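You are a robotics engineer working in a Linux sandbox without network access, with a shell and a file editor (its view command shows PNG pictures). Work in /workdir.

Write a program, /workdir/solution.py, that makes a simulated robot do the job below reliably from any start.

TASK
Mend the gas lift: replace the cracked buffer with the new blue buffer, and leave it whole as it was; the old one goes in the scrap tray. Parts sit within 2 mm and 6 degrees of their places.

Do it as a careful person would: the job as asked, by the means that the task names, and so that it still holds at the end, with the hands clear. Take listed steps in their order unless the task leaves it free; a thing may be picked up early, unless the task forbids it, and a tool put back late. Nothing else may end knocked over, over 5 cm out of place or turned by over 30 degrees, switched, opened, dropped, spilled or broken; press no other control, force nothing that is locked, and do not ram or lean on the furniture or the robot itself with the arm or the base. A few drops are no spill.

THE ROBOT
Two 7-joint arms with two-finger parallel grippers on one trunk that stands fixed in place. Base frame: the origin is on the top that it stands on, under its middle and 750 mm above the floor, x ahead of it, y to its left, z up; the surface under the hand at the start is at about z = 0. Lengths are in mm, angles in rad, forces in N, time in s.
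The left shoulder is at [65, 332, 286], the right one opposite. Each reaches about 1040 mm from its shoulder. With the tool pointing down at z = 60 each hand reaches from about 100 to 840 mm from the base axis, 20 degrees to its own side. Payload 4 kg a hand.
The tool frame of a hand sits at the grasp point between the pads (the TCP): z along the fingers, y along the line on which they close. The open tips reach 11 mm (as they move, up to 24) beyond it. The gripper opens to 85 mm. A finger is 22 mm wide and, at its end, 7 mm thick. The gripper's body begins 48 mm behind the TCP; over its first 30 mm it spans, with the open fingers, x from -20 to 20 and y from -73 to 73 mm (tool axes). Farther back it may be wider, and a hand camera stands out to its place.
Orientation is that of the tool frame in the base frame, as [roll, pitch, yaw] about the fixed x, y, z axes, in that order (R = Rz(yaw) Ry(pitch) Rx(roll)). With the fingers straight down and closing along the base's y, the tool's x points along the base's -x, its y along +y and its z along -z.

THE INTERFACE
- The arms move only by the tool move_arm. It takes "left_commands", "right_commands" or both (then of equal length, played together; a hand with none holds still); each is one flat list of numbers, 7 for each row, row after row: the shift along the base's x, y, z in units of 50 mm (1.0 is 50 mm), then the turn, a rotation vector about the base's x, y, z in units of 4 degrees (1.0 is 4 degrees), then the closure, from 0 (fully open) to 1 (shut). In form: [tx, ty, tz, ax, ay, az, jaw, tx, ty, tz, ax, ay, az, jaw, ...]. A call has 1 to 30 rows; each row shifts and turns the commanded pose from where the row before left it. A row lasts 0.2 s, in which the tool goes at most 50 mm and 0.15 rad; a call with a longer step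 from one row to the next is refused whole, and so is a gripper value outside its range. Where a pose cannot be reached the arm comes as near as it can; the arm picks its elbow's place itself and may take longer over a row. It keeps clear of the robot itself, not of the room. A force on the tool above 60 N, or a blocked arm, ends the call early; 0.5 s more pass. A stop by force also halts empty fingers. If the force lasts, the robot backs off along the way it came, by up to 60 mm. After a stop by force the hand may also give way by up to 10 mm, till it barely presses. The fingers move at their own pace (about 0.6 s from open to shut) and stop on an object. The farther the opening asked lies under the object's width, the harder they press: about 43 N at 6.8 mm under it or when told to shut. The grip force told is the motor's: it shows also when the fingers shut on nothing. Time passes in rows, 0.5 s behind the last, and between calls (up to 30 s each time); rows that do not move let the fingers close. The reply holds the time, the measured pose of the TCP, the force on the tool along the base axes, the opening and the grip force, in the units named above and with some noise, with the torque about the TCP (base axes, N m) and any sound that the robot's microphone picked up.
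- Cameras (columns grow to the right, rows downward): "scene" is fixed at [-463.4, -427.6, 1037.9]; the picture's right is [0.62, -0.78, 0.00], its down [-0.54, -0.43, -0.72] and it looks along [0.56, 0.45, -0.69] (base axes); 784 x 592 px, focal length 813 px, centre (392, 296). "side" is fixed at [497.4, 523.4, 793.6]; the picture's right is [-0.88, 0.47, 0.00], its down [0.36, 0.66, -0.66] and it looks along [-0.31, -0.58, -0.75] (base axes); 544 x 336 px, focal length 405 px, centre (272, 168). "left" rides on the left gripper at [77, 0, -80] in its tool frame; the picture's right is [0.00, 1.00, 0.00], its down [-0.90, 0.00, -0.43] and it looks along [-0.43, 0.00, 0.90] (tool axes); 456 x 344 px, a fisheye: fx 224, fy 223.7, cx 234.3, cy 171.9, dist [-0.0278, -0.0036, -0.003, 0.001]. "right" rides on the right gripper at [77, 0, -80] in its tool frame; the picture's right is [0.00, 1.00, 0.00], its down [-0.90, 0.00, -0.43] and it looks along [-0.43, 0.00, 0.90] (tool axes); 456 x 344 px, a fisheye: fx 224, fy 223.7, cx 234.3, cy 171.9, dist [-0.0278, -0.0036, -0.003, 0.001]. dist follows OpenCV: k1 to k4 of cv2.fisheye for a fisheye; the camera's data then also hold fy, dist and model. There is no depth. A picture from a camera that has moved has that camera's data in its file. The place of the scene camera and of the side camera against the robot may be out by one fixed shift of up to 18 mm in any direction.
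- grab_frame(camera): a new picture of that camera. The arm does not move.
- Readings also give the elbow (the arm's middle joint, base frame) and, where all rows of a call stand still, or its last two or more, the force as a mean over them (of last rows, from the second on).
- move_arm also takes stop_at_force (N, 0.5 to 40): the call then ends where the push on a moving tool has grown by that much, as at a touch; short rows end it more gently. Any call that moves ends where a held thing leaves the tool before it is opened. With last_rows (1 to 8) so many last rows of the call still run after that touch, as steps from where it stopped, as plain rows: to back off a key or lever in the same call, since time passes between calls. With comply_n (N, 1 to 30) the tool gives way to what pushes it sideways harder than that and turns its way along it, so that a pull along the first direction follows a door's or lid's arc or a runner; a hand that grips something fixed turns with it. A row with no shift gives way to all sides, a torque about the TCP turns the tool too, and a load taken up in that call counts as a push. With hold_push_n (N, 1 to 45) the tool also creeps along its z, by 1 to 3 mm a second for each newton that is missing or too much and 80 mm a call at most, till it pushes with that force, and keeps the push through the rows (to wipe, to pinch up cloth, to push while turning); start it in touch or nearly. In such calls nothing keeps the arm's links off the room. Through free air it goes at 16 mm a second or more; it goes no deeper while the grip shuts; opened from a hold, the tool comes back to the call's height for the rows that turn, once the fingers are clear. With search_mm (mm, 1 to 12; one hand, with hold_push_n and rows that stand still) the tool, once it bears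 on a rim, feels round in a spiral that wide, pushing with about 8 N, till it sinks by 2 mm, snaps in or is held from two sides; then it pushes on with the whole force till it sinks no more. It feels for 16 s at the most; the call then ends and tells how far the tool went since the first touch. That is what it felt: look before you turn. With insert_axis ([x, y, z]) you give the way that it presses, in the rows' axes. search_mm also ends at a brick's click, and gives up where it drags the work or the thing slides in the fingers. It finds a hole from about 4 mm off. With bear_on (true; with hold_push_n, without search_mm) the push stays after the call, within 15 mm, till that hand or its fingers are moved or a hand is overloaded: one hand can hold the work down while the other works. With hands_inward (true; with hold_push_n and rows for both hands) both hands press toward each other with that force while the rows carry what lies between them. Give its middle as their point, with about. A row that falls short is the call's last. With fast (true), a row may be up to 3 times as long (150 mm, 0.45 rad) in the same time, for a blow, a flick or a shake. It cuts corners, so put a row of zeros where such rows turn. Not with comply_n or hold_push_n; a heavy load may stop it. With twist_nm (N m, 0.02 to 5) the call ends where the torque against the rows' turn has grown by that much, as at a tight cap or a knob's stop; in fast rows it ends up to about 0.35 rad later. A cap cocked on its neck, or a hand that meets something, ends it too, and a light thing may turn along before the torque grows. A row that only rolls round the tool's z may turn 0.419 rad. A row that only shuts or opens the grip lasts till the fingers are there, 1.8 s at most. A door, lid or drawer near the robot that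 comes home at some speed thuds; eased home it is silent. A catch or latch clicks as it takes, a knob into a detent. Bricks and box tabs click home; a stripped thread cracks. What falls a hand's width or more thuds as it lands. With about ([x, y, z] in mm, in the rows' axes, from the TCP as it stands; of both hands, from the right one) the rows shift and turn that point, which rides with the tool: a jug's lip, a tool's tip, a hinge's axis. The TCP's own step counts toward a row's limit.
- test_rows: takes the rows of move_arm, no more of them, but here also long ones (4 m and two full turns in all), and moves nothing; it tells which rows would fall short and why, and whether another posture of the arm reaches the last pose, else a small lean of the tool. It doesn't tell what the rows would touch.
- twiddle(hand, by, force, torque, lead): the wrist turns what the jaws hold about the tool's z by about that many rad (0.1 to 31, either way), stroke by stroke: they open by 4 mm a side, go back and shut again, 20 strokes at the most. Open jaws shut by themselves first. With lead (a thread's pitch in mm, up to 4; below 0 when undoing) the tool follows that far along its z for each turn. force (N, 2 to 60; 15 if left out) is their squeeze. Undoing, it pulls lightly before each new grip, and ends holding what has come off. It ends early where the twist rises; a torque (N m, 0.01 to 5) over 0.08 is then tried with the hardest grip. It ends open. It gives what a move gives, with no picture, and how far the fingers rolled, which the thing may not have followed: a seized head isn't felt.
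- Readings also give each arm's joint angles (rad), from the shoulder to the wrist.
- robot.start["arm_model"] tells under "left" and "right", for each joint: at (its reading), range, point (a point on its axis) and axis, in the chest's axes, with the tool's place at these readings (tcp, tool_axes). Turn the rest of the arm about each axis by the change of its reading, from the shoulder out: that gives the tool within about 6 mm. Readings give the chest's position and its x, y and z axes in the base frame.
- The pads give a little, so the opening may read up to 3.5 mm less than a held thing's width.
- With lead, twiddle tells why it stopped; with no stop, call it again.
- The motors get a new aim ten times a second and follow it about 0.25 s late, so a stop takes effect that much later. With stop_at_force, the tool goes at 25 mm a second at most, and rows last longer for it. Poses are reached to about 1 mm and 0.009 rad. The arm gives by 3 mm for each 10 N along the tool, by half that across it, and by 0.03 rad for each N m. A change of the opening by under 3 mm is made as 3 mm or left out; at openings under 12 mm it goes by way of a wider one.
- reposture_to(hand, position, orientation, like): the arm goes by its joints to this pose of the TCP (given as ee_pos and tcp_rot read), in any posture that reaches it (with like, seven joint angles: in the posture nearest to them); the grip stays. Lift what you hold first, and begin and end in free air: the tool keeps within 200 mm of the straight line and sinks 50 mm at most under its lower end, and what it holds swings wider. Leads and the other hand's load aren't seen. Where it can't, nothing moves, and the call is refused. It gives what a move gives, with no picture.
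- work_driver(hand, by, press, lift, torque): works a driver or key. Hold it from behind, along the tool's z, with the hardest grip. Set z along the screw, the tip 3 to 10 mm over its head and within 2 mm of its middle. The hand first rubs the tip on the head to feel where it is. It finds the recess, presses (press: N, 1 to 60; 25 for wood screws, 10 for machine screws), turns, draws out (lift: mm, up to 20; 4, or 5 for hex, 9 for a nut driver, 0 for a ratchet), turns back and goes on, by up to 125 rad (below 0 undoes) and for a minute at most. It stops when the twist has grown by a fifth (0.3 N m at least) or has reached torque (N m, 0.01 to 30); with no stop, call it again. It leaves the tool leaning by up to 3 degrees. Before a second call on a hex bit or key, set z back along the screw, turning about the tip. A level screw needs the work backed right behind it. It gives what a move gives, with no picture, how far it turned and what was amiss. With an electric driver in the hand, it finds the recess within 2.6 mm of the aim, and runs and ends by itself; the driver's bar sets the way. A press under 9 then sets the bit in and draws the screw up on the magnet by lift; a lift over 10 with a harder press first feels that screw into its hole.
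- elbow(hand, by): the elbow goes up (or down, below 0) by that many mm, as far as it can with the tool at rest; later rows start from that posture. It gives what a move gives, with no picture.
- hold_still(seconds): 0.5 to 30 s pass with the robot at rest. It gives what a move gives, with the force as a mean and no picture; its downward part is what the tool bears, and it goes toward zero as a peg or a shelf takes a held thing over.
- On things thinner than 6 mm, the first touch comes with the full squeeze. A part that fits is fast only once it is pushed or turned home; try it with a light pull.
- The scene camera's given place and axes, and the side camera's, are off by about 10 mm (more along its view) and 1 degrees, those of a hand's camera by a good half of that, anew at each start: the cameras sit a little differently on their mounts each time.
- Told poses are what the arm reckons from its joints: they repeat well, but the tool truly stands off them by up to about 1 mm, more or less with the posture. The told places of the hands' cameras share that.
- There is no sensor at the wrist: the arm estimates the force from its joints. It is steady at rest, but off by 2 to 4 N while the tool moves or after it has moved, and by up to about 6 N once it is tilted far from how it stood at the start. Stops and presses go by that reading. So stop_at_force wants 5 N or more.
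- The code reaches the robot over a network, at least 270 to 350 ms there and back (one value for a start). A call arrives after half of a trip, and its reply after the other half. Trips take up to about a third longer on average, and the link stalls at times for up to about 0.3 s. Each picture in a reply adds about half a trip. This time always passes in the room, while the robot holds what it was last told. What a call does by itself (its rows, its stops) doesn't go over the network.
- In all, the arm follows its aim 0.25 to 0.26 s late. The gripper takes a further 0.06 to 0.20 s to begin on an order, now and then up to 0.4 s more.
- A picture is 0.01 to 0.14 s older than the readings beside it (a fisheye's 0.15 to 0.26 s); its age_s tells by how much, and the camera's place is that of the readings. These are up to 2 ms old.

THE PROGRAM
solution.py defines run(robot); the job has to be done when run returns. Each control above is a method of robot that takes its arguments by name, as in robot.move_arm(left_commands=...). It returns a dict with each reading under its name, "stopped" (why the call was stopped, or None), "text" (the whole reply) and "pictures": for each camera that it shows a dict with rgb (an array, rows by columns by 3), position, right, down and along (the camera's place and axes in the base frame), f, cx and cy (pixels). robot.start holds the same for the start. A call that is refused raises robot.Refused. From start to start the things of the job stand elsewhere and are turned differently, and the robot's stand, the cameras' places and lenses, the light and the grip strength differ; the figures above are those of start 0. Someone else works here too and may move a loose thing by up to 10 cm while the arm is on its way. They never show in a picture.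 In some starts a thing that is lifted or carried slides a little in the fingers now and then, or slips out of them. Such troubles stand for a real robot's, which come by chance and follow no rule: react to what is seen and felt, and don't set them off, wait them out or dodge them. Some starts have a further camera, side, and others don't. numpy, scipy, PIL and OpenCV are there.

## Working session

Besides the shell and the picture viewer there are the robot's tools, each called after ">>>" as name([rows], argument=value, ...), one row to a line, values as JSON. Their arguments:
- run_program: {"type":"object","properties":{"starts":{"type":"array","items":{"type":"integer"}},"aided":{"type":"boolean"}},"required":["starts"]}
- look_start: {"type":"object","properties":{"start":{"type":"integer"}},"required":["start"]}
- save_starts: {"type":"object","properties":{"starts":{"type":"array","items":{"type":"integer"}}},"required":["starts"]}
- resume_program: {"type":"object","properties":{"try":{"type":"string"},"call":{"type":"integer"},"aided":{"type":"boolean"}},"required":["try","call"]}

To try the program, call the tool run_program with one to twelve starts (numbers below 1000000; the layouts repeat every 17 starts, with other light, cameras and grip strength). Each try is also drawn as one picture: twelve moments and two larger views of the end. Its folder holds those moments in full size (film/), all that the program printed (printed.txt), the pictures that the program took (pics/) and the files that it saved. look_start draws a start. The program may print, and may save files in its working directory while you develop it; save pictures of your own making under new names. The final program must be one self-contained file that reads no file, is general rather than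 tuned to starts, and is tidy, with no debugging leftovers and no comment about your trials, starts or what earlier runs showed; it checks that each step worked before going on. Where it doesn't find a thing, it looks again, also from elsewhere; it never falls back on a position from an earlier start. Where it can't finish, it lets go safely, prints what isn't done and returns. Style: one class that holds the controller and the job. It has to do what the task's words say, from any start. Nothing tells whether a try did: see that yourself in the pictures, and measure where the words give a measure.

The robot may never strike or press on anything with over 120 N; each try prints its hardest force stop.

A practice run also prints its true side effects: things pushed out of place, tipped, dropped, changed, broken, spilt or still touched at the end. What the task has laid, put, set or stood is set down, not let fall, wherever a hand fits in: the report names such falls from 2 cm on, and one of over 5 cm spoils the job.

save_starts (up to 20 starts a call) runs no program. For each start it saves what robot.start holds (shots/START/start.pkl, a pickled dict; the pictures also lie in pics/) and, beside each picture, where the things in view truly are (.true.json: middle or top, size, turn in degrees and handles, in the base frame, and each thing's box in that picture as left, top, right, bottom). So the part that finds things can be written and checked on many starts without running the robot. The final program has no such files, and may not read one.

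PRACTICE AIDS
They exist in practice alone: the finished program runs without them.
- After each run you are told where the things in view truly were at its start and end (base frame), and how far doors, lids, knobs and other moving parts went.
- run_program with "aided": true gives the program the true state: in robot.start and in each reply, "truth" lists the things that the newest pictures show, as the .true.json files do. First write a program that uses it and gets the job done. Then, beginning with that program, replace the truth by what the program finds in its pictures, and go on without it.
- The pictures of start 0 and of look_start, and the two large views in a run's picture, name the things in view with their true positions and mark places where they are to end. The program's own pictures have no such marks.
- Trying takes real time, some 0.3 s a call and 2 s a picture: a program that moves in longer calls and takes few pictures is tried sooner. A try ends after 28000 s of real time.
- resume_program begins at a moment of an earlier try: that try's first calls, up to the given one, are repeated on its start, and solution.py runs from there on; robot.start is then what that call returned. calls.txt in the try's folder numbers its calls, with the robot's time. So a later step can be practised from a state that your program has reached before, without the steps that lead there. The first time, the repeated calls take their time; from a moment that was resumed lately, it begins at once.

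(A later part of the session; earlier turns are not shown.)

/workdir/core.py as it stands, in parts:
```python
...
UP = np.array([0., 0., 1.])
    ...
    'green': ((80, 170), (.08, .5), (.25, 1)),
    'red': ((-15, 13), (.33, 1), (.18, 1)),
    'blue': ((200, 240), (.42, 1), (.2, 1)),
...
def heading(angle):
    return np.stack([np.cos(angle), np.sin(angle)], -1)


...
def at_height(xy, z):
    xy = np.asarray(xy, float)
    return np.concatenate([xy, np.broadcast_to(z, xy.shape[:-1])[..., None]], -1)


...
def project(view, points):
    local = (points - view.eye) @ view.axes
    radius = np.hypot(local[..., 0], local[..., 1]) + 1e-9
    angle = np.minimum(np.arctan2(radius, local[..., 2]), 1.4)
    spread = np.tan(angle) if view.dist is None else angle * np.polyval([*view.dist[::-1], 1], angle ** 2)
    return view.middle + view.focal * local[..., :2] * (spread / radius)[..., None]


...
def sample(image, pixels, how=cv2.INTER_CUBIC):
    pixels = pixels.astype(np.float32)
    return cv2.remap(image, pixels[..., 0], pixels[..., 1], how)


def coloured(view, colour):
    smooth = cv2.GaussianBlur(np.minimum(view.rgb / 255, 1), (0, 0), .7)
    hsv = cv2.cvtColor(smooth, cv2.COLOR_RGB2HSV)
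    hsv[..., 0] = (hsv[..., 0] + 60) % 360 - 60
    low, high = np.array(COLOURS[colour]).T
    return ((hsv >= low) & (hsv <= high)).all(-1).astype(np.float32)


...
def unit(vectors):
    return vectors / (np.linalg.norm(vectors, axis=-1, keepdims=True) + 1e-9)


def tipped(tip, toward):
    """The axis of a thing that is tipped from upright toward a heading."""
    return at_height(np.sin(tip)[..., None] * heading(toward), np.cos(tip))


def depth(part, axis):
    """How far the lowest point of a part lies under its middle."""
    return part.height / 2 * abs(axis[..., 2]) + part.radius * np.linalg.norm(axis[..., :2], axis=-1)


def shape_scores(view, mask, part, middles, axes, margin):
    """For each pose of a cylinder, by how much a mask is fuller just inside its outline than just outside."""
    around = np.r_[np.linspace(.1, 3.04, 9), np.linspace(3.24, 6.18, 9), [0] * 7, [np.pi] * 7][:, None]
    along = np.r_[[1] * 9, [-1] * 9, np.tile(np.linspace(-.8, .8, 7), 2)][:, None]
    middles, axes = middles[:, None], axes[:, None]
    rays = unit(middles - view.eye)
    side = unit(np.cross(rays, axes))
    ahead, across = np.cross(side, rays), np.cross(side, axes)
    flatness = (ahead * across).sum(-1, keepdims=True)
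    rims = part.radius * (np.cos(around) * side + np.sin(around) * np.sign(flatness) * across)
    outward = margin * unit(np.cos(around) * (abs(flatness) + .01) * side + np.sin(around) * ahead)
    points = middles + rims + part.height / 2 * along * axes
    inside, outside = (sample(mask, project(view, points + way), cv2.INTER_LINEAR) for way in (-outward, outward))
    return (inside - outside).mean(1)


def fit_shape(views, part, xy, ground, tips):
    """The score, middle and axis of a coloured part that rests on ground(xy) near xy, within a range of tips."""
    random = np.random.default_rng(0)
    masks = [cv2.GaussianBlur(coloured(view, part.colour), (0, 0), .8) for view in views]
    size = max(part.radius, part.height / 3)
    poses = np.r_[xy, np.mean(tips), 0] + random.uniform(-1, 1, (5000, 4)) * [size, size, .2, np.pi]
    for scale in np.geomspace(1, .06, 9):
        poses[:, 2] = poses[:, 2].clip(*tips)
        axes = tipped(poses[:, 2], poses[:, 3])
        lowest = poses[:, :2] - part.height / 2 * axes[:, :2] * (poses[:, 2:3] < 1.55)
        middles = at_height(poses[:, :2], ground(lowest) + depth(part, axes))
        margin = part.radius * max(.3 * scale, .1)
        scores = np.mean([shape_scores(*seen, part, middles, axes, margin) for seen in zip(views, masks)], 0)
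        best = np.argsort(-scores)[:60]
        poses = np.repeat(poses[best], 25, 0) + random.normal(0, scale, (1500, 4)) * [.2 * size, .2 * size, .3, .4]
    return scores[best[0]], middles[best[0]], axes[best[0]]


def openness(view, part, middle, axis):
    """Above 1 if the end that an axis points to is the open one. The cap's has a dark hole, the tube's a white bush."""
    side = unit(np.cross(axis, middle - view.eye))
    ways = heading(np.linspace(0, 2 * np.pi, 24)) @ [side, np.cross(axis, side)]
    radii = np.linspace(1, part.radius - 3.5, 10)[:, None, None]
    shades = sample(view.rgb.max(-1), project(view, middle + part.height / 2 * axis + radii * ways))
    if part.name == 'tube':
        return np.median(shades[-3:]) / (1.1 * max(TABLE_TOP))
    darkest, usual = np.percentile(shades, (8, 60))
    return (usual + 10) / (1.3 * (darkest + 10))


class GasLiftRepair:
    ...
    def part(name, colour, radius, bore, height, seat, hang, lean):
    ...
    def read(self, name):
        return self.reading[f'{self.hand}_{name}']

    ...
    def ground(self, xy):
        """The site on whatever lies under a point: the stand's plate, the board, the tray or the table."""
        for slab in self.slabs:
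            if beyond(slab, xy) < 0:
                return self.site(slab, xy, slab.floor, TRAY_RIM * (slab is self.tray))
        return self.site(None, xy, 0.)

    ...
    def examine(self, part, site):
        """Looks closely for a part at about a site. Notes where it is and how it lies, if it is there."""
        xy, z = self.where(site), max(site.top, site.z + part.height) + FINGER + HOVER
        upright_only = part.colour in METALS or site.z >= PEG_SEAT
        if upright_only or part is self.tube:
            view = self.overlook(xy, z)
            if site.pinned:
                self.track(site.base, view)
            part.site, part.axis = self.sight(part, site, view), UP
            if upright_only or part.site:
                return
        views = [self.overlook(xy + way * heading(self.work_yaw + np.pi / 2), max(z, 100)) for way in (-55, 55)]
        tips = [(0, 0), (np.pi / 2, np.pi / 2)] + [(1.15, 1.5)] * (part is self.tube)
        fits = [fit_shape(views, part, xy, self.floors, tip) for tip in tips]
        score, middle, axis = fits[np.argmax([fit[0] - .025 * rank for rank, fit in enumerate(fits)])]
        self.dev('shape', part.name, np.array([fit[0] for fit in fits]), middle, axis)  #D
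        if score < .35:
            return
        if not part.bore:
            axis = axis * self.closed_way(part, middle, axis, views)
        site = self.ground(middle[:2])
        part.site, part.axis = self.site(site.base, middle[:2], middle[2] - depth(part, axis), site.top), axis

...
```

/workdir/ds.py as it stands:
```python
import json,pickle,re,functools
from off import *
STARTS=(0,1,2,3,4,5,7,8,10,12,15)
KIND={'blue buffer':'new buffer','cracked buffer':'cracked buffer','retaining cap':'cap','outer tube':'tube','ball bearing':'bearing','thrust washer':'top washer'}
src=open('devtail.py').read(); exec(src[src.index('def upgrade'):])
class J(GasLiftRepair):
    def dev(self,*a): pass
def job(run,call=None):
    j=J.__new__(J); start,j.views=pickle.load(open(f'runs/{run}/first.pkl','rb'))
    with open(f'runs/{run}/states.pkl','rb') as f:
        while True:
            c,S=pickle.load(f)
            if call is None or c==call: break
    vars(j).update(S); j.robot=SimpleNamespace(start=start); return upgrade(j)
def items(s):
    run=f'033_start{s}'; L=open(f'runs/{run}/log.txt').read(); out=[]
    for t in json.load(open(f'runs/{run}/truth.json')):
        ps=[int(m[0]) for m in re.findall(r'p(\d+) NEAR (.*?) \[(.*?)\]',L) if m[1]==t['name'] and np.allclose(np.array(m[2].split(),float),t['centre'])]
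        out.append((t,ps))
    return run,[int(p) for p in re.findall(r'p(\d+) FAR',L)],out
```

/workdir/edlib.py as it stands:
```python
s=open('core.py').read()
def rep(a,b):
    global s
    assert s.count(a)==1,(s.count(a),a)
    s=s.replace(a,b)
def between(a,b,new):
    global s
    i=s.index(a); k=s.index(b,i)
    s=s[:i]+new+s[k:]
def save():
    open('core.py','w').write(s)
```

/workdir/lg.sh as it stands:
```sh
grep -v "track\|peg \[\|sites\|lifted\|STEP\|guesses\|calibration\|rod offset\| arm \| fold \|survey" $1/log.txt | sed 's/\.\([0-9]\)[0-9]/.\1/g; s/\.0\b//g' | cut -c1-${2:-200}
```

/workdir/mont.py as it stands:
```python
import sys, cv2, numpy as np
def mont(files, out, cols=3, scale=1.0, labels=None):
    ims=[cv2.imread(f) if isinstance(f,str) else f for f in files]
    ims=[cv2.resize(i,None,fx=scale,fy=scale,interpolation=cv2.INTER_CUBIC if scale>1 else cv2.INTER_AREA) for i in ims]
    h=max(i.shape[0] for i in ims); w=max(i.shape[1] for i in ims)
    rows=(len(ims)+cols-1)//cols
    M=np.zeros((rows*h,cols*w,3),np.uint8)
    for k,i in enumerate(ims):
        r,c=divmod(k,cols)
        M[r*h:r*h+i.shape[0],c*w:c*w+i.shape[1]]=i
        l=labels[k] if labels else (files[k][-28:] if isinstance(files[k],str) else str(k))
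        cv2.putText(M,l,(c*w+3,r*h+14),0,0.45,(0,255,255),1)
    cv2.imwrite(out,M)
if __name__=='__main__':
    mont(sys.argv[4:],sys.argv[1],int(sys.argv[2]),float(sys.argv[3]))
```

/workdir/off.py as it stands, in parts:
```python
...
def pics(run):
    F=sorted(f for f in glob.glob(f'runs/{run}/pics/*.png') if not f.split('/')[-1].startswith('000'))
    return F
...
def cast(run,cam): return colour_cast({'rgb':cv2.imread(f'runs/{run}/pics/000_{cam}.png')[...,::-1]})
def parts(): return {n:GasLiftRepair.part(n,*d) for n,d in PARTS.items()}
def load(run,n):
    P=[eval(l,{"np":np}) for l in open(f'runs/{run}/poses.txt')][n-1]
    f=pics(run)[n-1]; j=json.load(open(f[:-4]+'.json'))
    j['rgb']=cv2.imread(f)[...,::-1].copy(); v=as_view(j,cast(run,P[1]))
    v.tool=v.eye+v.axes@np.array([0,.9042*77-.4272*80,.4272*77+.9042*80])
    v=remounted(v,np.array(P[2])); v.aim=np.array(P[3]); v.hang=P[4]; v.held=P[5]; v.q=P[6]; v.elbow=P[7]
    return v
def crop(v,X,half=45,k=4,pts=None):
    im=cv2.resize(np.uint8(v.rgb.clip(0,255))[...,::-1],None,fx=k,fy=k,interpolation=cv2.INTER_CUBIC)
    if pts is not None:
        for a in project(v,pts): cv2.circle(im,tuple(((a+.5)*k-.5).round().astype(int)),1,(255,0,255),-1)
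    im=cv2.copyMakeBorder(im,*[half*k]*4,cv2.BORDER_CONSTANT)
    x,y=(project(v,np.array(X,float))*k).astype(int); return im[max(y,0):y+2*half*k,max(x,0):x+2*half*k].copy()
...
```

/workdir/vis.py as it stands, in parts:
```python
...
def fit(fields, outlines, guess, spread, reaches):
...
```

```bash
cd /workdir && cat > t31.py <<'E'
from off import *
w=parts()['upper washer']; ims=[]
for p in (71,72,75,81):
    v=load('056_start1',p); X=np.array([399.8,95.6,0]); ims.append(crop(v,X,40,4))
    f=sample(v.rgb,project(v,w.face+X)).reshape(-1,3); o=sample(v.rgb,project(v,w.face*[2,2,0]+X)).reshape(-1,3)
    print(p,np.median(f,0),np.median(o,0),cv2.cvtColor(np.median(f,0)[None,None]/255,cv2.COLOR_RGB2HSV),cv2.cvtColor(np.median(o,0)[None,None]/255,cv2.COLOR_RGB2HSV))
print(cast('056_start1','right'),cast('056_start1','left'))
mont(ims,'v/a.png',4,1)
E
python3 t31.py
```

```text
71 [118.24 112.06 108.71] [34.52 41.47 32.94] [[[21.08  0.08  0.46]]] [[[108.86   0.21   0.16]]]
72 [22.16 20.53 18.7 ] [41.79 48.75 40.9 ] [[[31.75  0.16  0.09]]] [[[113.17   0.16   0.19]]]
75 [31.09 36.64 28.89] [30.47 36.87 28.82] [[[103.02   0.21   0.14]]] [[[107.69   0.22   0.14]]]
81 [22.12 20.46 18.71] [46.78 54.39 46.17] [[[30.79  0.15  0.09]]] [[[115.57   0.15   0.21]]]
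[1.03 1.02 0.95] [1.02 1.03 0.95]
```

View /workdir/v/a.png

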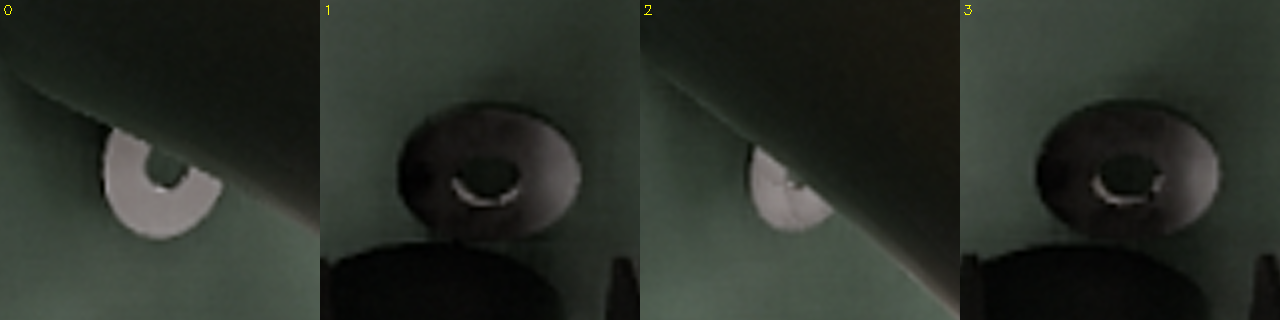

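```bash
cd /workdir && sh lg.sh runs/056_start16 185 | grep -v "not seen\|lower 0" | awk '/DROP/{f=1} f' | sed -n '1,14p'; echo ...; sh lg.sh runs/056_start16 250 | grep -B7 -A3 -m1 "arm stopped"; grep "guesses\|find_blobs" runs/056_start16/log.txt | head -3; echo ======; sh lg.sh runs/056_start4 175 | grep -v "not seen\|lower 0" | grep -B3 -A4 "DROP\|MISHAP the cap is not\|60 N" | cut -c1-200 | head -44
```

```text
493 c241 p44 DROP cap [287.1 -265.9 263.5 1.7 0]
493 c241 p44 MISHAP the cap slipped out of the fingers 12.9 [288.1 -265.9 263.5 1.7 0]
505 c252 p47 sight cap seat [0 -0.4] 0.1 0
505 c252 p47 EXAM cap [286.6 -266] -> None TRUE [([311, -304, 24], 90)]
515 c260 p49 shape cap [0 0] [468.7 -465.3 16] [-0 -0 1]
515 c260 p49 EXAM cap [463.3 -457.9] -> None TRUE [([311, -304, 24], 90)]
534 c272 p52 shape cap [0.3 0.3] [310.4 -297.6 21] [-0 0 1]
534 c272 p52 EXAM cap [310.1 -301.1] -> None TRUE [([311, -304, 24], 90)]
575 c310 p59 MISHAP the cap was not found 85 [332.2 -432.2 280 1.7 0]
588 c321 p62 sight cap seat [-0.2 0.2] 0.1 0
588 c321 p62 EXAM cap [287.2 -265.8] -> None TRUE [([311, -304, 24], 90)]
598 c329 p64 shape cap [0 0] [469 -465.2 16] [-0 -0 1]
598 c329 p64 EXAM cap [463.6 -457.8] -> None TRUE [([311, -304, 24], 90)]
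617 c341 p67 shape cap [0.3 0.3] [310.5 -300.3 21] [-0 0 1]
...
======
125 c72 p15 sight tube seat [-0.2 0] 0.6 1
141 c76 p15 grip tube 48.8 25.5 [0.2, 0.3, 0] [0 -0 -0.2] [0, np.float64(0.2598937435227125)]
152 c79 p15 TEXT heard: thud, thud, thud
154 c80 p15 DROP tube [580.9 -345.3 355 1.3 0]
154 c80 p15 MISHAP the tube slipped out of the fingers 43.6 [580.9 -345.3 250 1.3 0]
169 c91 p18 sight tube 9 [6.5 8.4] 0.1 0
178 c99 p20 shape tube [0 0.2 0.2] [652.3 -385.8 48.7] [-0.8 0.3 0.4]
178 c99 p20 EXAM tube [581.2 -345.3] -> None TRUE [([710, -414, 24], 90)]
--
941 c538 p97 sight top washer seat [0.2 -0.3] 0.6 1
941 c539 p97 plan cap 0 [581.9 -345.4 35.5 1.3 0] [389.2 -167 225.5 1.3 0]
948 c542 p98 sight cap 9 [7.7 6.4] 0 0
948 c542 p98 MISHAP the cap is not where it was 31.2 [581.9 -345.4 73.5 1.3 0]
972 c558 p102 shape cap [0 0] [587.6 -352.8 16] [-0 -0 1]
972 c558 p102 EXAM cap [582.1 -345.4] -> None TRUE [([654, -557, 11], 90)]
1006 c581 p107 TEXT stopped in row 16 (right hand): the force on the tool passed its limit at 60 N (the readings are from after the stop); the commanded pose is now the measur
1008 c584 p108 REFUSED [730.9 -133.2 260 1.3 0] 1 right hand would fall short: row 1 (row 1: joint 4 at its end (1 is at the shoulder); short by 59 mm and 0 rad; no clear post
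1008 c585 p108 REFUSED [730.9 -133.2 230 1.3 0] 1 right hand would fall short: row 1 (row 1: joint 4 at its end (1 is at the shoulder); short by 29 mm and 0 rad; no clear post
1029 c599 p111 shape cap [0 0] [587.7 -352.7 16] [-0 -0 1]
1029 c599 p111 EXAM cap [582.3 -345.3] -> None TRUE [([654, -557, 11], 90)]
```

```bash
cd /workdir && grep -m1 -B8 -A4 "MISHAP the arm stopped" runs/056_start16/log.txt | cut -c1-260; echo =====; grep -B6 -m1 "60 N" runs/056_start4/log.txt | cut -c1-200;  sed -n '105,108p' runs/056_start4/poses.txt | python3 -c "
import sys,numpy as np
for l in sys.stdin:
    P=eval(l,{'np':np}); print(P[0],np.round(P[3],1),P[6],P[7])"
cat > t31.py <<'E'
from off import *
F=pics('056_start16'); G=pics('056_start4')
mont([F[50],F[51],G[105],G[106],G[107]],'v/a.png',3,.9)
E
python3 t31.py
```

```text
844 c527 p105 REFUSED [286.00 -276.00 265.00 1.70 0.00] 16 right hand would fall short: row 4, 5, 6, 7, 8, 9, 10, 11, 12, 13, 14 (row 4: the arm would meet the robot's body; short by 38.0 mm and 0.0 rad; another posture of the arm reaches the last pose)
844 c528 p105 REFUSED [286.00 -276.00 265.00 1.70 0.00] 16 right hand would fall short: row 4, 5, 6, 7, 8, 9, 10, 11, 12, 13 (row 4: the arm would meet the robot's body; short by 21.0 mm and 0.052 rad; another posture of the arm reaches the last pose)
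844 c529 p105 REFUSED [286.00 -276.00 265.00 1.70 0.00] 16 right hand would fall short: row 4, 5, 6, 7, 8, 9, 10, 11, 12, 13, 14 (row 4: the arm would meet the robot's body; short by 43.0 mm and 0.052 rad; another posture of the arm reaches the last pose)
844 c530 p105 REFUSED [286.00 -276.00 265.00 1.70 0.00] 16 right hand would fall short: row 5, 6, 7, 8, 9, 10, 11, 12, 13 (row 5: the arm would meet the robot's body; short by 73.0 mm and 0.105 rad; another posture of the arm reaches the last pose)
857 c533 p105 TEXT right hand out of reach, approached as far as the arm can: row 13 (row 13: the arm would meet the robot's body; short by 25.0 mm and 0.035 rad)
857 c533 p105 MISHAP the cap was not found 85.00 [174.24 -300.48 279.90 1.93 0.00]
857 c534 p106 STEP cap
860 c536 p106 TEXT right hand out of reach, approached as far as the arm can: row 1 (row 1: the arm would meet the robot's body; short by 10.0 mm and 0.0 rad)
860 c536 p106 MISHAP the arm stopped: out of reach 85.00 [173.40 -300.48 279.80 1.93 0.00]
860 c537 p107 STEP cap
863 c539 p107 TEXT right hand out of reach, approached as far as the arm can: row 1 (row 1: the arm would meet the robot's body; short by 10.0 mm and 0.0 rad)
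863 c539 p107 MISHAP the arm stopped: out of reach 85.00 [173.40 -300.48 279.80 1.93 0.00]
863 c540 p108 STEP cap
=====
996 c574 p106 track peg board [0.29 0.50 -0.00] 1.00
996 c574 p106 track tray [190.00 -128.00 0.96] 0.69
1000 c578 p107 track stand [1.60 -1.96 -0.00] 0.97
1000 c578 p107 track peg board [0.00 0.00 0.00] 0.00
1000 c578 p107 track peg board [-98.24 347.87 -0.35] 0.02
1000 c578 p107 track tray [198.00 -124.00 0.96] 0.89
1006 c581 p107 TEXT stopped in row 16 (right hand): the force on the tool passed its limit at 60 N (the readings are from after the stop); the commanded pose is now the measured on
105 [ 202.  -101.1  280.     1.9    0. ] [-0.572, -0.258, -1.271, 1.981, -0.262, 1.243, -1.847] [-40.9, -277.1, 690.9]
106 [ 574.3 -200.7  280.     1.3    0. ] [-2.398, -0.775, -1.951, 1.173, -0.709, 1.604, -1.557] [270.0, -116.8, 581.8]
107 [527.7 -14.2 280.    1.3   0. ] [-2.128, -0.841, -1.974, 1.014, -0.761, 1.672, -1.951] [215.9, -52.9, 561.8]
108 [ 730.9 -133.3  142.6    1.3    0. ] [-2.754, -1.239, -2.143, 0.358, -0.934, 1.71, -1.923] [423.9, -164.9, 417.9]
```

View /workdir/v/a.png

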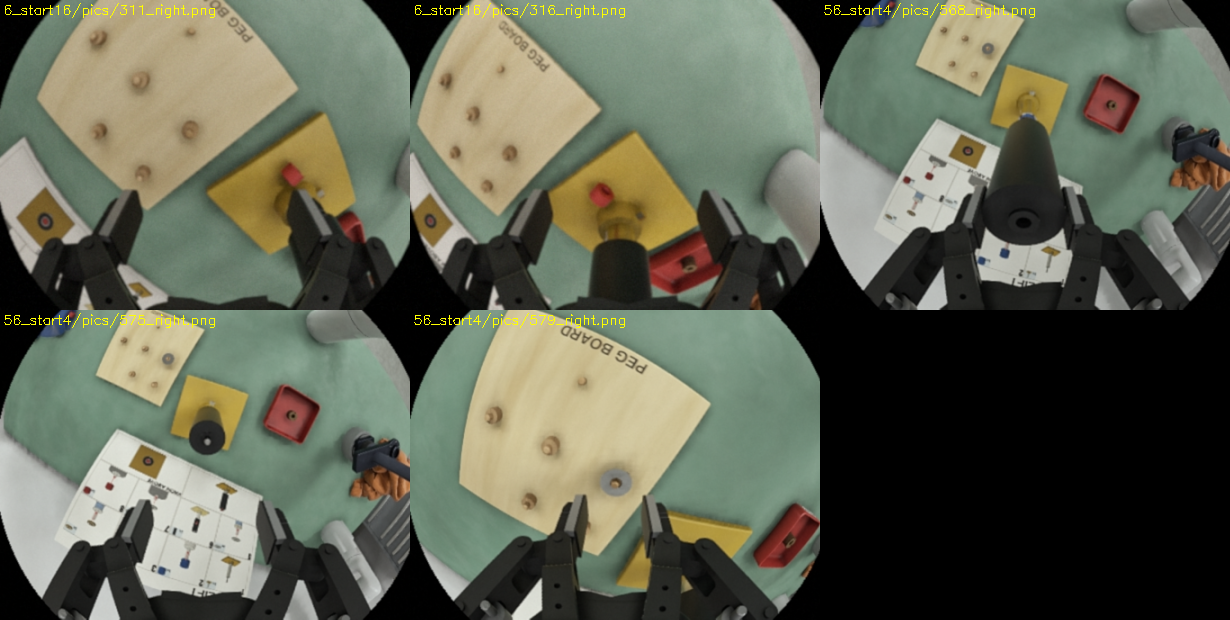

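```bash
cd /workdir && sed -i "s|F=sorted(f for f in glob.glob(f'runs/{run}/pics/\*.png') if not f.split('/')\[-1\].startswith('000'))|F=sorted((f for f in glob.glob(f'runs/{run}/pics/*.png') if not f.split('/')[-1].startswith('000')),key=lambda f:int(f.split('/')[-1].split('_')[0]))|" off.py && cat > t31.py <<'E'
from ds import *
import copy
j=job('056_start16',241) if 0 else None
c=parts()['cap']; ims=[]; X=np.array([311,-304,24.])
V=[load('056_start16',p) for p in (51,52)]
for v in V:
    ims.append(crop(v,X,30,5)); m=copy.copy(v); m.rgb=np.repeat(coloured(v,'red')[...,None]*255,3,-1); ims.append(crop(m,X,30,5))
for g in (9,14,17):
  for t in ((0,0),(np.pi/2,np.pi/2)): print(g,fit_shape(V,c,X[:2],lambda p:np.full(len(p),g),t))
G=load('056_start4',107); ims.append(cv2.resize(np.uint8(G.rgb.clip(0,255))[...,::-1],(398,300)))
mont(ims,'v/a.png',3,1)
E
python3 t31.py; grep -A5 "c578 p107 track tray" runs/056_start4/log.txt | cut -c1-150 | head -3
```

```text
9 (np.float32(0.32546118), array([ 310.59, -297.96,   16.  ]), array([-0., -0.,  1.]))
9 (np.float32(0.36845073), array([ 308.31, -300.45,   19.  ]), array([-0.64, -0.76,  0.  ]))
14 (np.float32(0.33732742), array([ 310.42, -297.65,   21.  ]), array([0., 0., 1.]))
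14 (np.float32(0.3208189), array([ 312.1 , -300.71,   24.  ]), array([0.41, 0.91, 0.  ]))
17 (np.float32(0.34470886), array([ 310.73, -298.4 ,   24.  ]), array([0., 0., 1.]))
17 (np.float32(0.31580508), array([ 310.44, -302.13,   27.  ]), array([-0.69, -0.72,  0.  ]))
1000 c578 p107 track tray [198.00 -124.00 0.96] 0.89
1006 c581 p107 TEXT stopped in row 16 (right hand): the force on the tool passed its limit at 60 N (the readings are from after the stop); the command
1006 c581 p107 MISHAP the arm stopped: stopped in row 16 (right hand): the force on the tool passed its limit at 60 N (the readings are from after the
```

View /workdir/v/a.png

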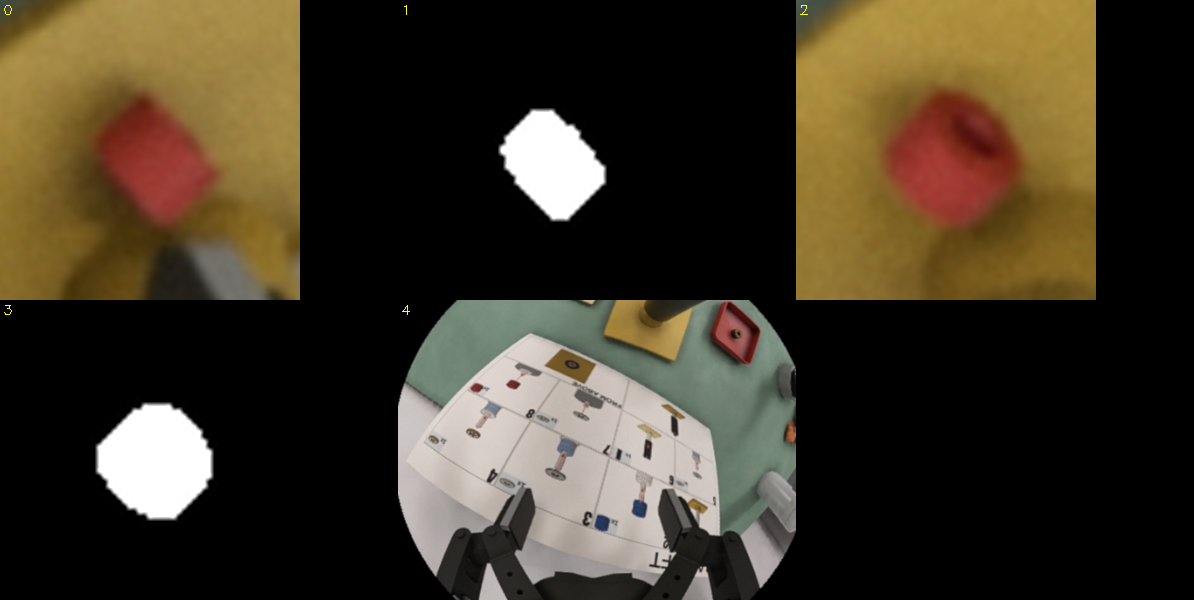

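```bash
cd /workdir
cp core.py core_v8.py; python3 - <<'E'
from edlib import *
between("def fit_shape(","def openness(",'''def fit_shape(views, part, xy, ground, tips):
    """The score, middle and axis of a coloured part that rests on ground(xy) near xy, within a range of tips.

    A guess is (x, y, tip, toward) and a small shift by which the two views may disagree.
    """
    random = np.random.default_rng(0)
    masks = [cv2.GaussianBlur(coloured(view, part.colour), (0, 0), .8) for view in views]
    size = max(part.radius, part.height / 3)
    poses = np.r_[xy, np.mean(tips), 0, 0, 0] + random.uniform(-1, 1, (5000, 6)) * [size, size, .2, np.pi, 1, 1]
    for scale in np.geomspace(1, .06, 12):
        poses[:, 2], poses[:, 4:] = poses[:, 2].clip(*tips), poses[:, 4:].clip(-2, 2)
        axes = tipped(poses[:, 2], poses[:, 3])
        lowest = poses[:, :2] - part.height / 2 * axes[:, :2] * (poses[:, 2:3] < 1.55)
        middles = at_height(poses[:, :2], ground(lowest) + depth(part, axes))
        shifts, margin = at_height(poses[:, 4:], 0), part.radius * max(.3 * scale, .1)
        scores = np.mean([shape_scores(view, mask, part, middles + way * shifts, axes, margin)
                          for view, mask, way in zip(views, masks, (-1, 1))], 0)
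        best = np.argsort(-scores)[:60]
        spread = scale * np.array([.2 * size, .2 * size, .3, .4, 1, 1])
        poses = np.repeat(poses[best], 25, 0) + random.normal(0, spread, (1500, 6))
    return scores[best[0]], middles[best[0]], axes[best[0]]


''')
rep("""        score, middle, axis = fits[np.argmax([fit[0] - .025 * rank for rank, fit in enumerate(fits)])]
""","""        score, middle, axis = fits[np.argmax([fit[0] - doubt for fit, doubt in zip(fits, (0, .025, .125))])]
""")
save()
E
cat > t32.py <<'E'
from ds import *
import core, core_v8, time
c=parts()['cap']; X=np.array([311,-304,24.]); V=[load('056_start16',p) for p in (51,52)]
for t in ((0,0),(np.pi/2,np.pi/2)): print(fit_shape(V,c,X[:2],lambda p:np.full(len(p),14),t))
P=parts(); rows=[]
for s in STARTS:
    run,far,its=items(s); j=job(run)
    for t,ps in its:
        name=KIND.get(t['name'])
        if name not in ('cap','new buffer','cracked buffer') or len(ps)<2 or t['centre'][2]>40 or t['centre'][2]<0: continue
        V=[load(run,p) for p in ps[-2:]]; part=P[name]; X=np.array(t['centre']); out=[]
        for m in (core_v8,core):
            fits=[m.fit_shape(V,part,X[:2]+[3,-2],j.floors,tip) for tip in ((0,0),(np.pi/2,np.pi/2))]
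            k=int(fits[1][0]-.025>fits[0][0]); lying=45<t['tilt']<135
            out.append('%.2f %.2f %s %.1f'%(fits[0][0],fits[1][0],'ok ' if k==lying else 'BAD',np.linalg.norm(fits[k][1][:2]-X[:2])))
        print(s,name[:3],t['tilt'],'|',out[0],'|',out[1])
E
python3 t32.py
```

```text
(np.float32(0.3600126), array([ 309.71, -296.75,   21.  ]), array([ 0., -0.,  1.]))
(np.float32(0.33911198), array([ 311.01, -301.94,   24.  ]), array([-0.68, -0.73,  0.  ]))
0 new 90 | 0.56 0.69 ok  0.5 | 0.59 0.70 ok  0.5
0 cap 0 | 0.60 0.49 ok  0.9 | 0.61 0.49 ok  1.0
0 cra 180 | 0.61 0.51 ok  1.4 | 0.61 0.51 ok  1.4
1 new 90 | 0.44 0.74 ok  0.6 | 0.49 0.74 ok  0.7
1 cap 180 | 0.59 0.58 ok  1.0 | 0.69 0.63 ok  1.2
2 new 90 | 0.56 0.59 ok  0.9 | 0.57 0.61 ok  0.9
2 cap 7 | 0.57 0.56 ok  2.2 | 0.62 0.57 ok  2.9
2 cra 0 | 0.64 0.48 ok  1.6 | 0.69 0.53 ok  2.3
3 new 0 | 0.55 0.51 ok  0.8 | 0.84 0.56 ok  2.3
3 cap 0 | 0.24 0.25 ok  3.5 | 0.24 0.25 ok  5.5
3 cra 90 | 0.47 0.55 ok  1.2 | 0.56 0.56 BAD 2.0
4 new 31 | 0.42 0.48 BAD 2.0 | 0.49 0.50 ok  3.5
4 cap 0 | 0.49 0.48 ok  0.2 | 0.54 0.48 ok  2.2
4 cra 0 | 0.69 0.48 ok  0.3 | 0.71 0.50 ok  0.6
5 new 0 | 0.70 0.51 ok  2.0 | 0.74 0.52 ok  2.3
5 cap 0 | 0.63 0.53 ok  2.2 | 0.64 0.54 ok  2.0
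5 cra 0 | 0.63 0.47 ok  1.2 | 0.64 0.50 ok  1.5
7 new 0 | 0.62 0.48 ok  0.2 | 0.66 0.50 ok  1.0
7 cap 0 | 0.48 0.50 ok  0.9 | 0.51 0.51 ok  2.0
8 new 0 | 0.74 0.52 ok  0.7 | 0.77 0.53 ok  0.9
8 cap 0 | 0.55 0.50 ok  0.1 | 0.57 0.50 ok  1.7
10 new 0 | 0.66 0.48 ok  1.0 | 0.68 0.48 ok  1.1
10 cap 0 | 0.54 0.48 ok  1.3 | 0.58 0.49 ok  1.0
10 cra 0 | 0.38 0.32 ok  1.6 | 0.38 0.32 ok  3.7
12 new 0 | 0.59 0.47 ok  0.8 | 0.62 0.48 ok  1.7
12 cap 0 | 0.69 0.57 ok  1.1 | 0.70 0.59 ok  1.4
12 cra 0 | 0.40 0.28 ok  0.4 | 0.40 0.28 ok  2.5
15 new 0 | 0.43 0.34 ok  2.5 | 0.43 0.34 ok  1.4
15 cap 0 | 0.67 0.58 ok  0.7 | 0.69 0.58 ok  1.1
15 cra 90 | 0.40 0.60 ok  2.1 | 0.47 0.62 ok  1.9
```

```bash
cd /workdir && cp core_v8.py core.py && python3 - <<'E'
from edlib import *
rep("""        score, middle, axis = fits[np.argmax([fit[0] - .025 * rank for rank, fit in enumerate(fits)])]
""","""        score, middle, axis = fits[np.argmax([fit[0] - doubt for fit, doubt in zip(fits, (0, .025, .125))])]
""")
save()
E
cat > t33.py <<'E'
from ds import *
import copy
c=parts()['cap']; X=np.array([311,-304,24.]); V=[load('056_start16',p) for p in (51,52)]
ims=[]
for v in V:
    print(v.aim,np.linalg.norm(v.eye-X))
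    for t in ((0,0),(np.pi/2,np.pi/2)):
        s,m,a=fit_shape([v],c,X[:2],lambda p:np.full(len(p),14),t); print('  single',s,m,a)
    side=unit(np.cross(a,UP)); w=heading(np.linspace(0,6.28,30))@[side,np.cross(a,side)]
    ims.append(crop(v,X,24,8,np.r_[m+7*a+10*w,m-7*a+10*w]))
mont(ims,'v/a.png',2,1)
E
python3 t33.py; grep calibration runs/056_start16/log.txt | cut -c1-200
```

```text
[ 385.6  -314.16  100.      1.7     0.  ] 190.74672901001526
  single 0.2990958 [ 308.71 -296.59   21.  ] [0. 0. 1.]
  single 0.33787486 [ 311.19 -303.89   24.  ] [-0.69 -0.73  0.  ]
[ 295.56 -348.16  100.      1.7     0.  ] 188.86627430025467
  single 0.42252788 [ 310.79 -297.02   21.  ] [ 0. -0.  1.]
  single 0.369929 [ 310.48 -303.77   24.  ] [ 0.91 -0.42  0.  ]
42 c30 p7 calibration 7 0.92 [-2.13 3.40 7.14] [-2.91 -0.28 -10.10] [286.96 -265.45 0.79 454.96 -363.06 0.87 100.30 94.82 0.51 -0.35]
```

View /workdir/v/a.png

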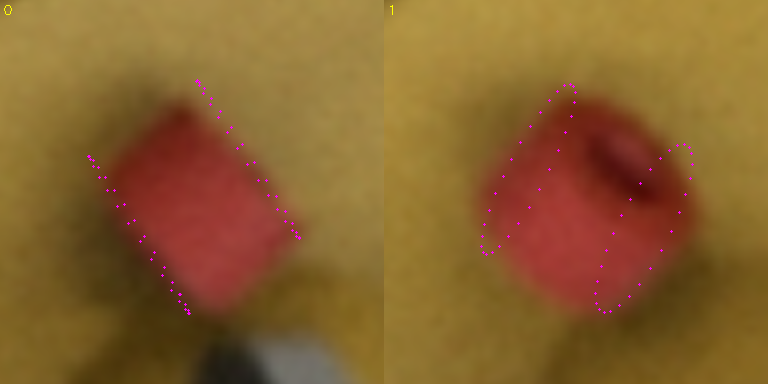

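```bash
cd /workdir && cat > t32.py <<'E'
from ds import *
import core, re, types
src=open('core.py').read()
def variant(*reps):
    s=src
    for a,b in reps:
        assert a in s,a; s=s.replace(a,b)
    m=types.ModuleType('m'); exec(s,m.__dict__); return m
VS=[variant(),
 variant(("'red': ((-15, 13)","'red': ((-15, 20)")),
 variant(("for way in (-outward, outward))","for way in (-1.4*outward, .6*outward))")),
 variant(("part.radius * max(.3 * scale, .1)","part.radius * max(.3 * scale, .14)")),
 variant(("'red': ((-15, 13)","'red': ((-15, 19)"),("for way in (-outward, outward))","for way in (-1.3*outward, .7*outward))")),
]
P=parts(); cases=[('16',P['cap'],np.array([311,-304,24.]),90,[load('056_start16',p) for p in ps],lambda p:np.full(len(p),14)) for ps in ((51,52),(66,67))]
for s in STARTS:
    run,far,its=items(s); j=job(run)
    for t,ps in its:
        name=KIND.get(t['name'])
        if name not in ('cap','new buffer','cracked buffer') or len(ps)<2 or t['centre'][2]>40 or t['centre'][2]<0: continue
        cases.append((s,P[name],np.array(t['centre']),t['tilt'],[load(run,p) for p in ps[-2:]],j.floors))
from multiprocessing import Pool
def one(i):
    s,part,X,tilt,V,fl=cases[i]; out=[]
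    for m in VS:
        fits=[m.fit_shape(V,part,X[:2]+[3,-2],fl,tip) for tip in ((0,0),(np.pi/2,np.pi/2))]
        lying=45<tilt<135; d=(fits[1][0]-.025-fits[0][0])*(1 if lying else -1)
        out.append('%.2f %+.2f'%(fits[int(lying)][0],d))
    return '%3s %s %3d | '%(s,part.name[:3],tilt)+' | '.join(out)
with Pool(8) as p: print('\n'.join(p.map(one,range(len(cases)))))
E
OMP_NUM_THREADS=1 timeout 500 python3 t32.py
```

```text
 16 cap  90 | 0.32 -0.04 | 0.54 +0.13 | 0.39 +0.01 | 0.42 -0.03 | 0.57 +0.16
 16 cap  90 | 0.31 -0.01 | 0.51 +0.09 | 0.36 -0.01 | 0.39 -0.02 | 0.57 +0.14
  0 new  90 | 0.69 +0.11 | 0.69 +0.11 | 0.83 +0.23 | 0.86 +0.12 | 0.81 +0.21
  0 cap   0 | 0.60 +0.14 | 0.73 +0.19 | 0.69 +0.16 | 0.74 +0.14 | 0.72 +0.17
  0 cra 180 | 0.61 +0.12 | 0.61 +0.12 | 0.73 +0.16 | 0.77 +0.15 | 0.71 +0.15
  1 new  90 | 0.74 +0.27 | 0.74 +0.27 | 0.84 +0.28 | 0.88 +0.25 | 0.82 +0.28
  1 cap 180 | 0.59 +0.03 | 0.55 +0.03 | 0.54 -0.00 | 0.74 +0.03 | 0.51 +0.00
  2 new  90 | 0.59 +0.00 | 0.59 +0.00 | 0.74 +0.10 | 0.77 +0.04 | 0.71 +0.08
  2 cap   7 | 0.57 +0.03 | 0.61 +0.08 | 0.55 +0.02 | 0.71 +0.02 | 0.59 +0.08
  2 cra   0 | 0.64 +0.18 | 0.64 +0.18 | 0.65 +0.20 | 0.77 +0.18 | 0.66 +0.20
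  3 new   0 | 0.55 +0.06 | 0.55 +0.06 | 0.54 +0.05 | 0.72 +0.11 | 0.55 +0.05
  3 cap   0 | 0.24 +0.02 | 0.33 +0.06 | 0.28 +0.04 | 0.31 +0.02 | 0.35 +0.06
  3 cra  90 | 0.55 +0.06 | 0.55 +0.06 | 0.64 +0.12 | 0.70 +0.07 | 0.62 +0.11
  4 new  31 | 0.42 -0.04 | 0.42 -0.04 | 0.36 -0.05 | 0.54 -0.04 | 0.38 -0.05
  4 cap   0 | 0.49 +0.03 | 0.70 +0.15 | 0.60 +0.09 | 0.64 +0.05 | 0.70 +0.15
  4 cra   0 | 0.69 +0.23 | 0.69 +0.23 | 0.74 +0.25 | 0.84 +0.24 | 0.73 +0.25
  5 new   0 | 0.70 +0.22 | 0.70 +0.22 | 0.74 +0.25 | 0.85 +0.23 | 0.74 +0.25
  5 cap   0 | 0.63 +0.12 | 0.68 +0.12 | 0.67 +0.12 | 0.77 +0.11 | 0.66 +0.10
  5 cra   0 | 0.63 +0.19 | 0.63 +0.19 | 0.69 +0.20 | 0.78 +0.19 | 0.68 +0.20
  7 new   0 | 0.62 +0.17 | 0.62 +0.17 | 0.73 +0.23 | 0.78 +0.18 | 0.71 +0.22
  7 cap   0 | 0.48 +0.01 | 0.71 +0.15 | 0.61 +0.10 | 0.65 +0.03 | 0.72 +0.15
  8 new   0 | 0.74 +0.25 | 0.74 +0.25 | 0.80 +0.29 | 0.88 +0.23 | 0.80 +0.28
  8 cap   0 | 0.55 +0.07 | 0.74 +0.19 | 0.64 +0.10 | 0.69 +0.08 | 0.71 +0.17
 10 new   0 | 0.66 +0.21 | 0.66 +0.21 | 0.79 +0.28 | 0.84 +0.25 | 0.76 +0.27
 10 cap   0 | 0.54 +0.08 | 0.74 +0.20 | 0.66 +0.15 | 0.70 +0.11 | 0.73 +0.18
 10 cra   0 | 0.38 +0.09 | 0.38 +0.09 | 0.35 +0.06 | 0.45 +0.08 | 0.36 +0.07
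 12 new   0 | 0.59 +0.14 | 0.59 +0.14 | 0.74 +0.25 | 0.77 +0.18 | 0.71 +0.23
 12 cap   0 | 0.69 +0.14 | 0.67 +0.14 | 0.68 +0.13 | 0.84 +0.13 | 0.62 +0.10
 12 cra   0 | 0.40 +0.15 | 0.40 +0.15 | 0.33 +0.08 | 0.47 +0.14 | 0.35 +0.10
 15 new   0 | 0.43 +0.12 | 0.43 +0.12 | 0.42 +0.09 | 0.48 +0.10 | 0.43 +0.09
 15 cap   0 | 0.67 +0.12 | 0.71 +0.15 | 0.67 +0.12 | 0.82 +0.10 | 0.67 +0.14
 15 cra  90 | 0.60 +0.18 | 0.60 +0.18 | 0.67 +0.25 | 0.73 +0.17 | 0.66 +0.25
```

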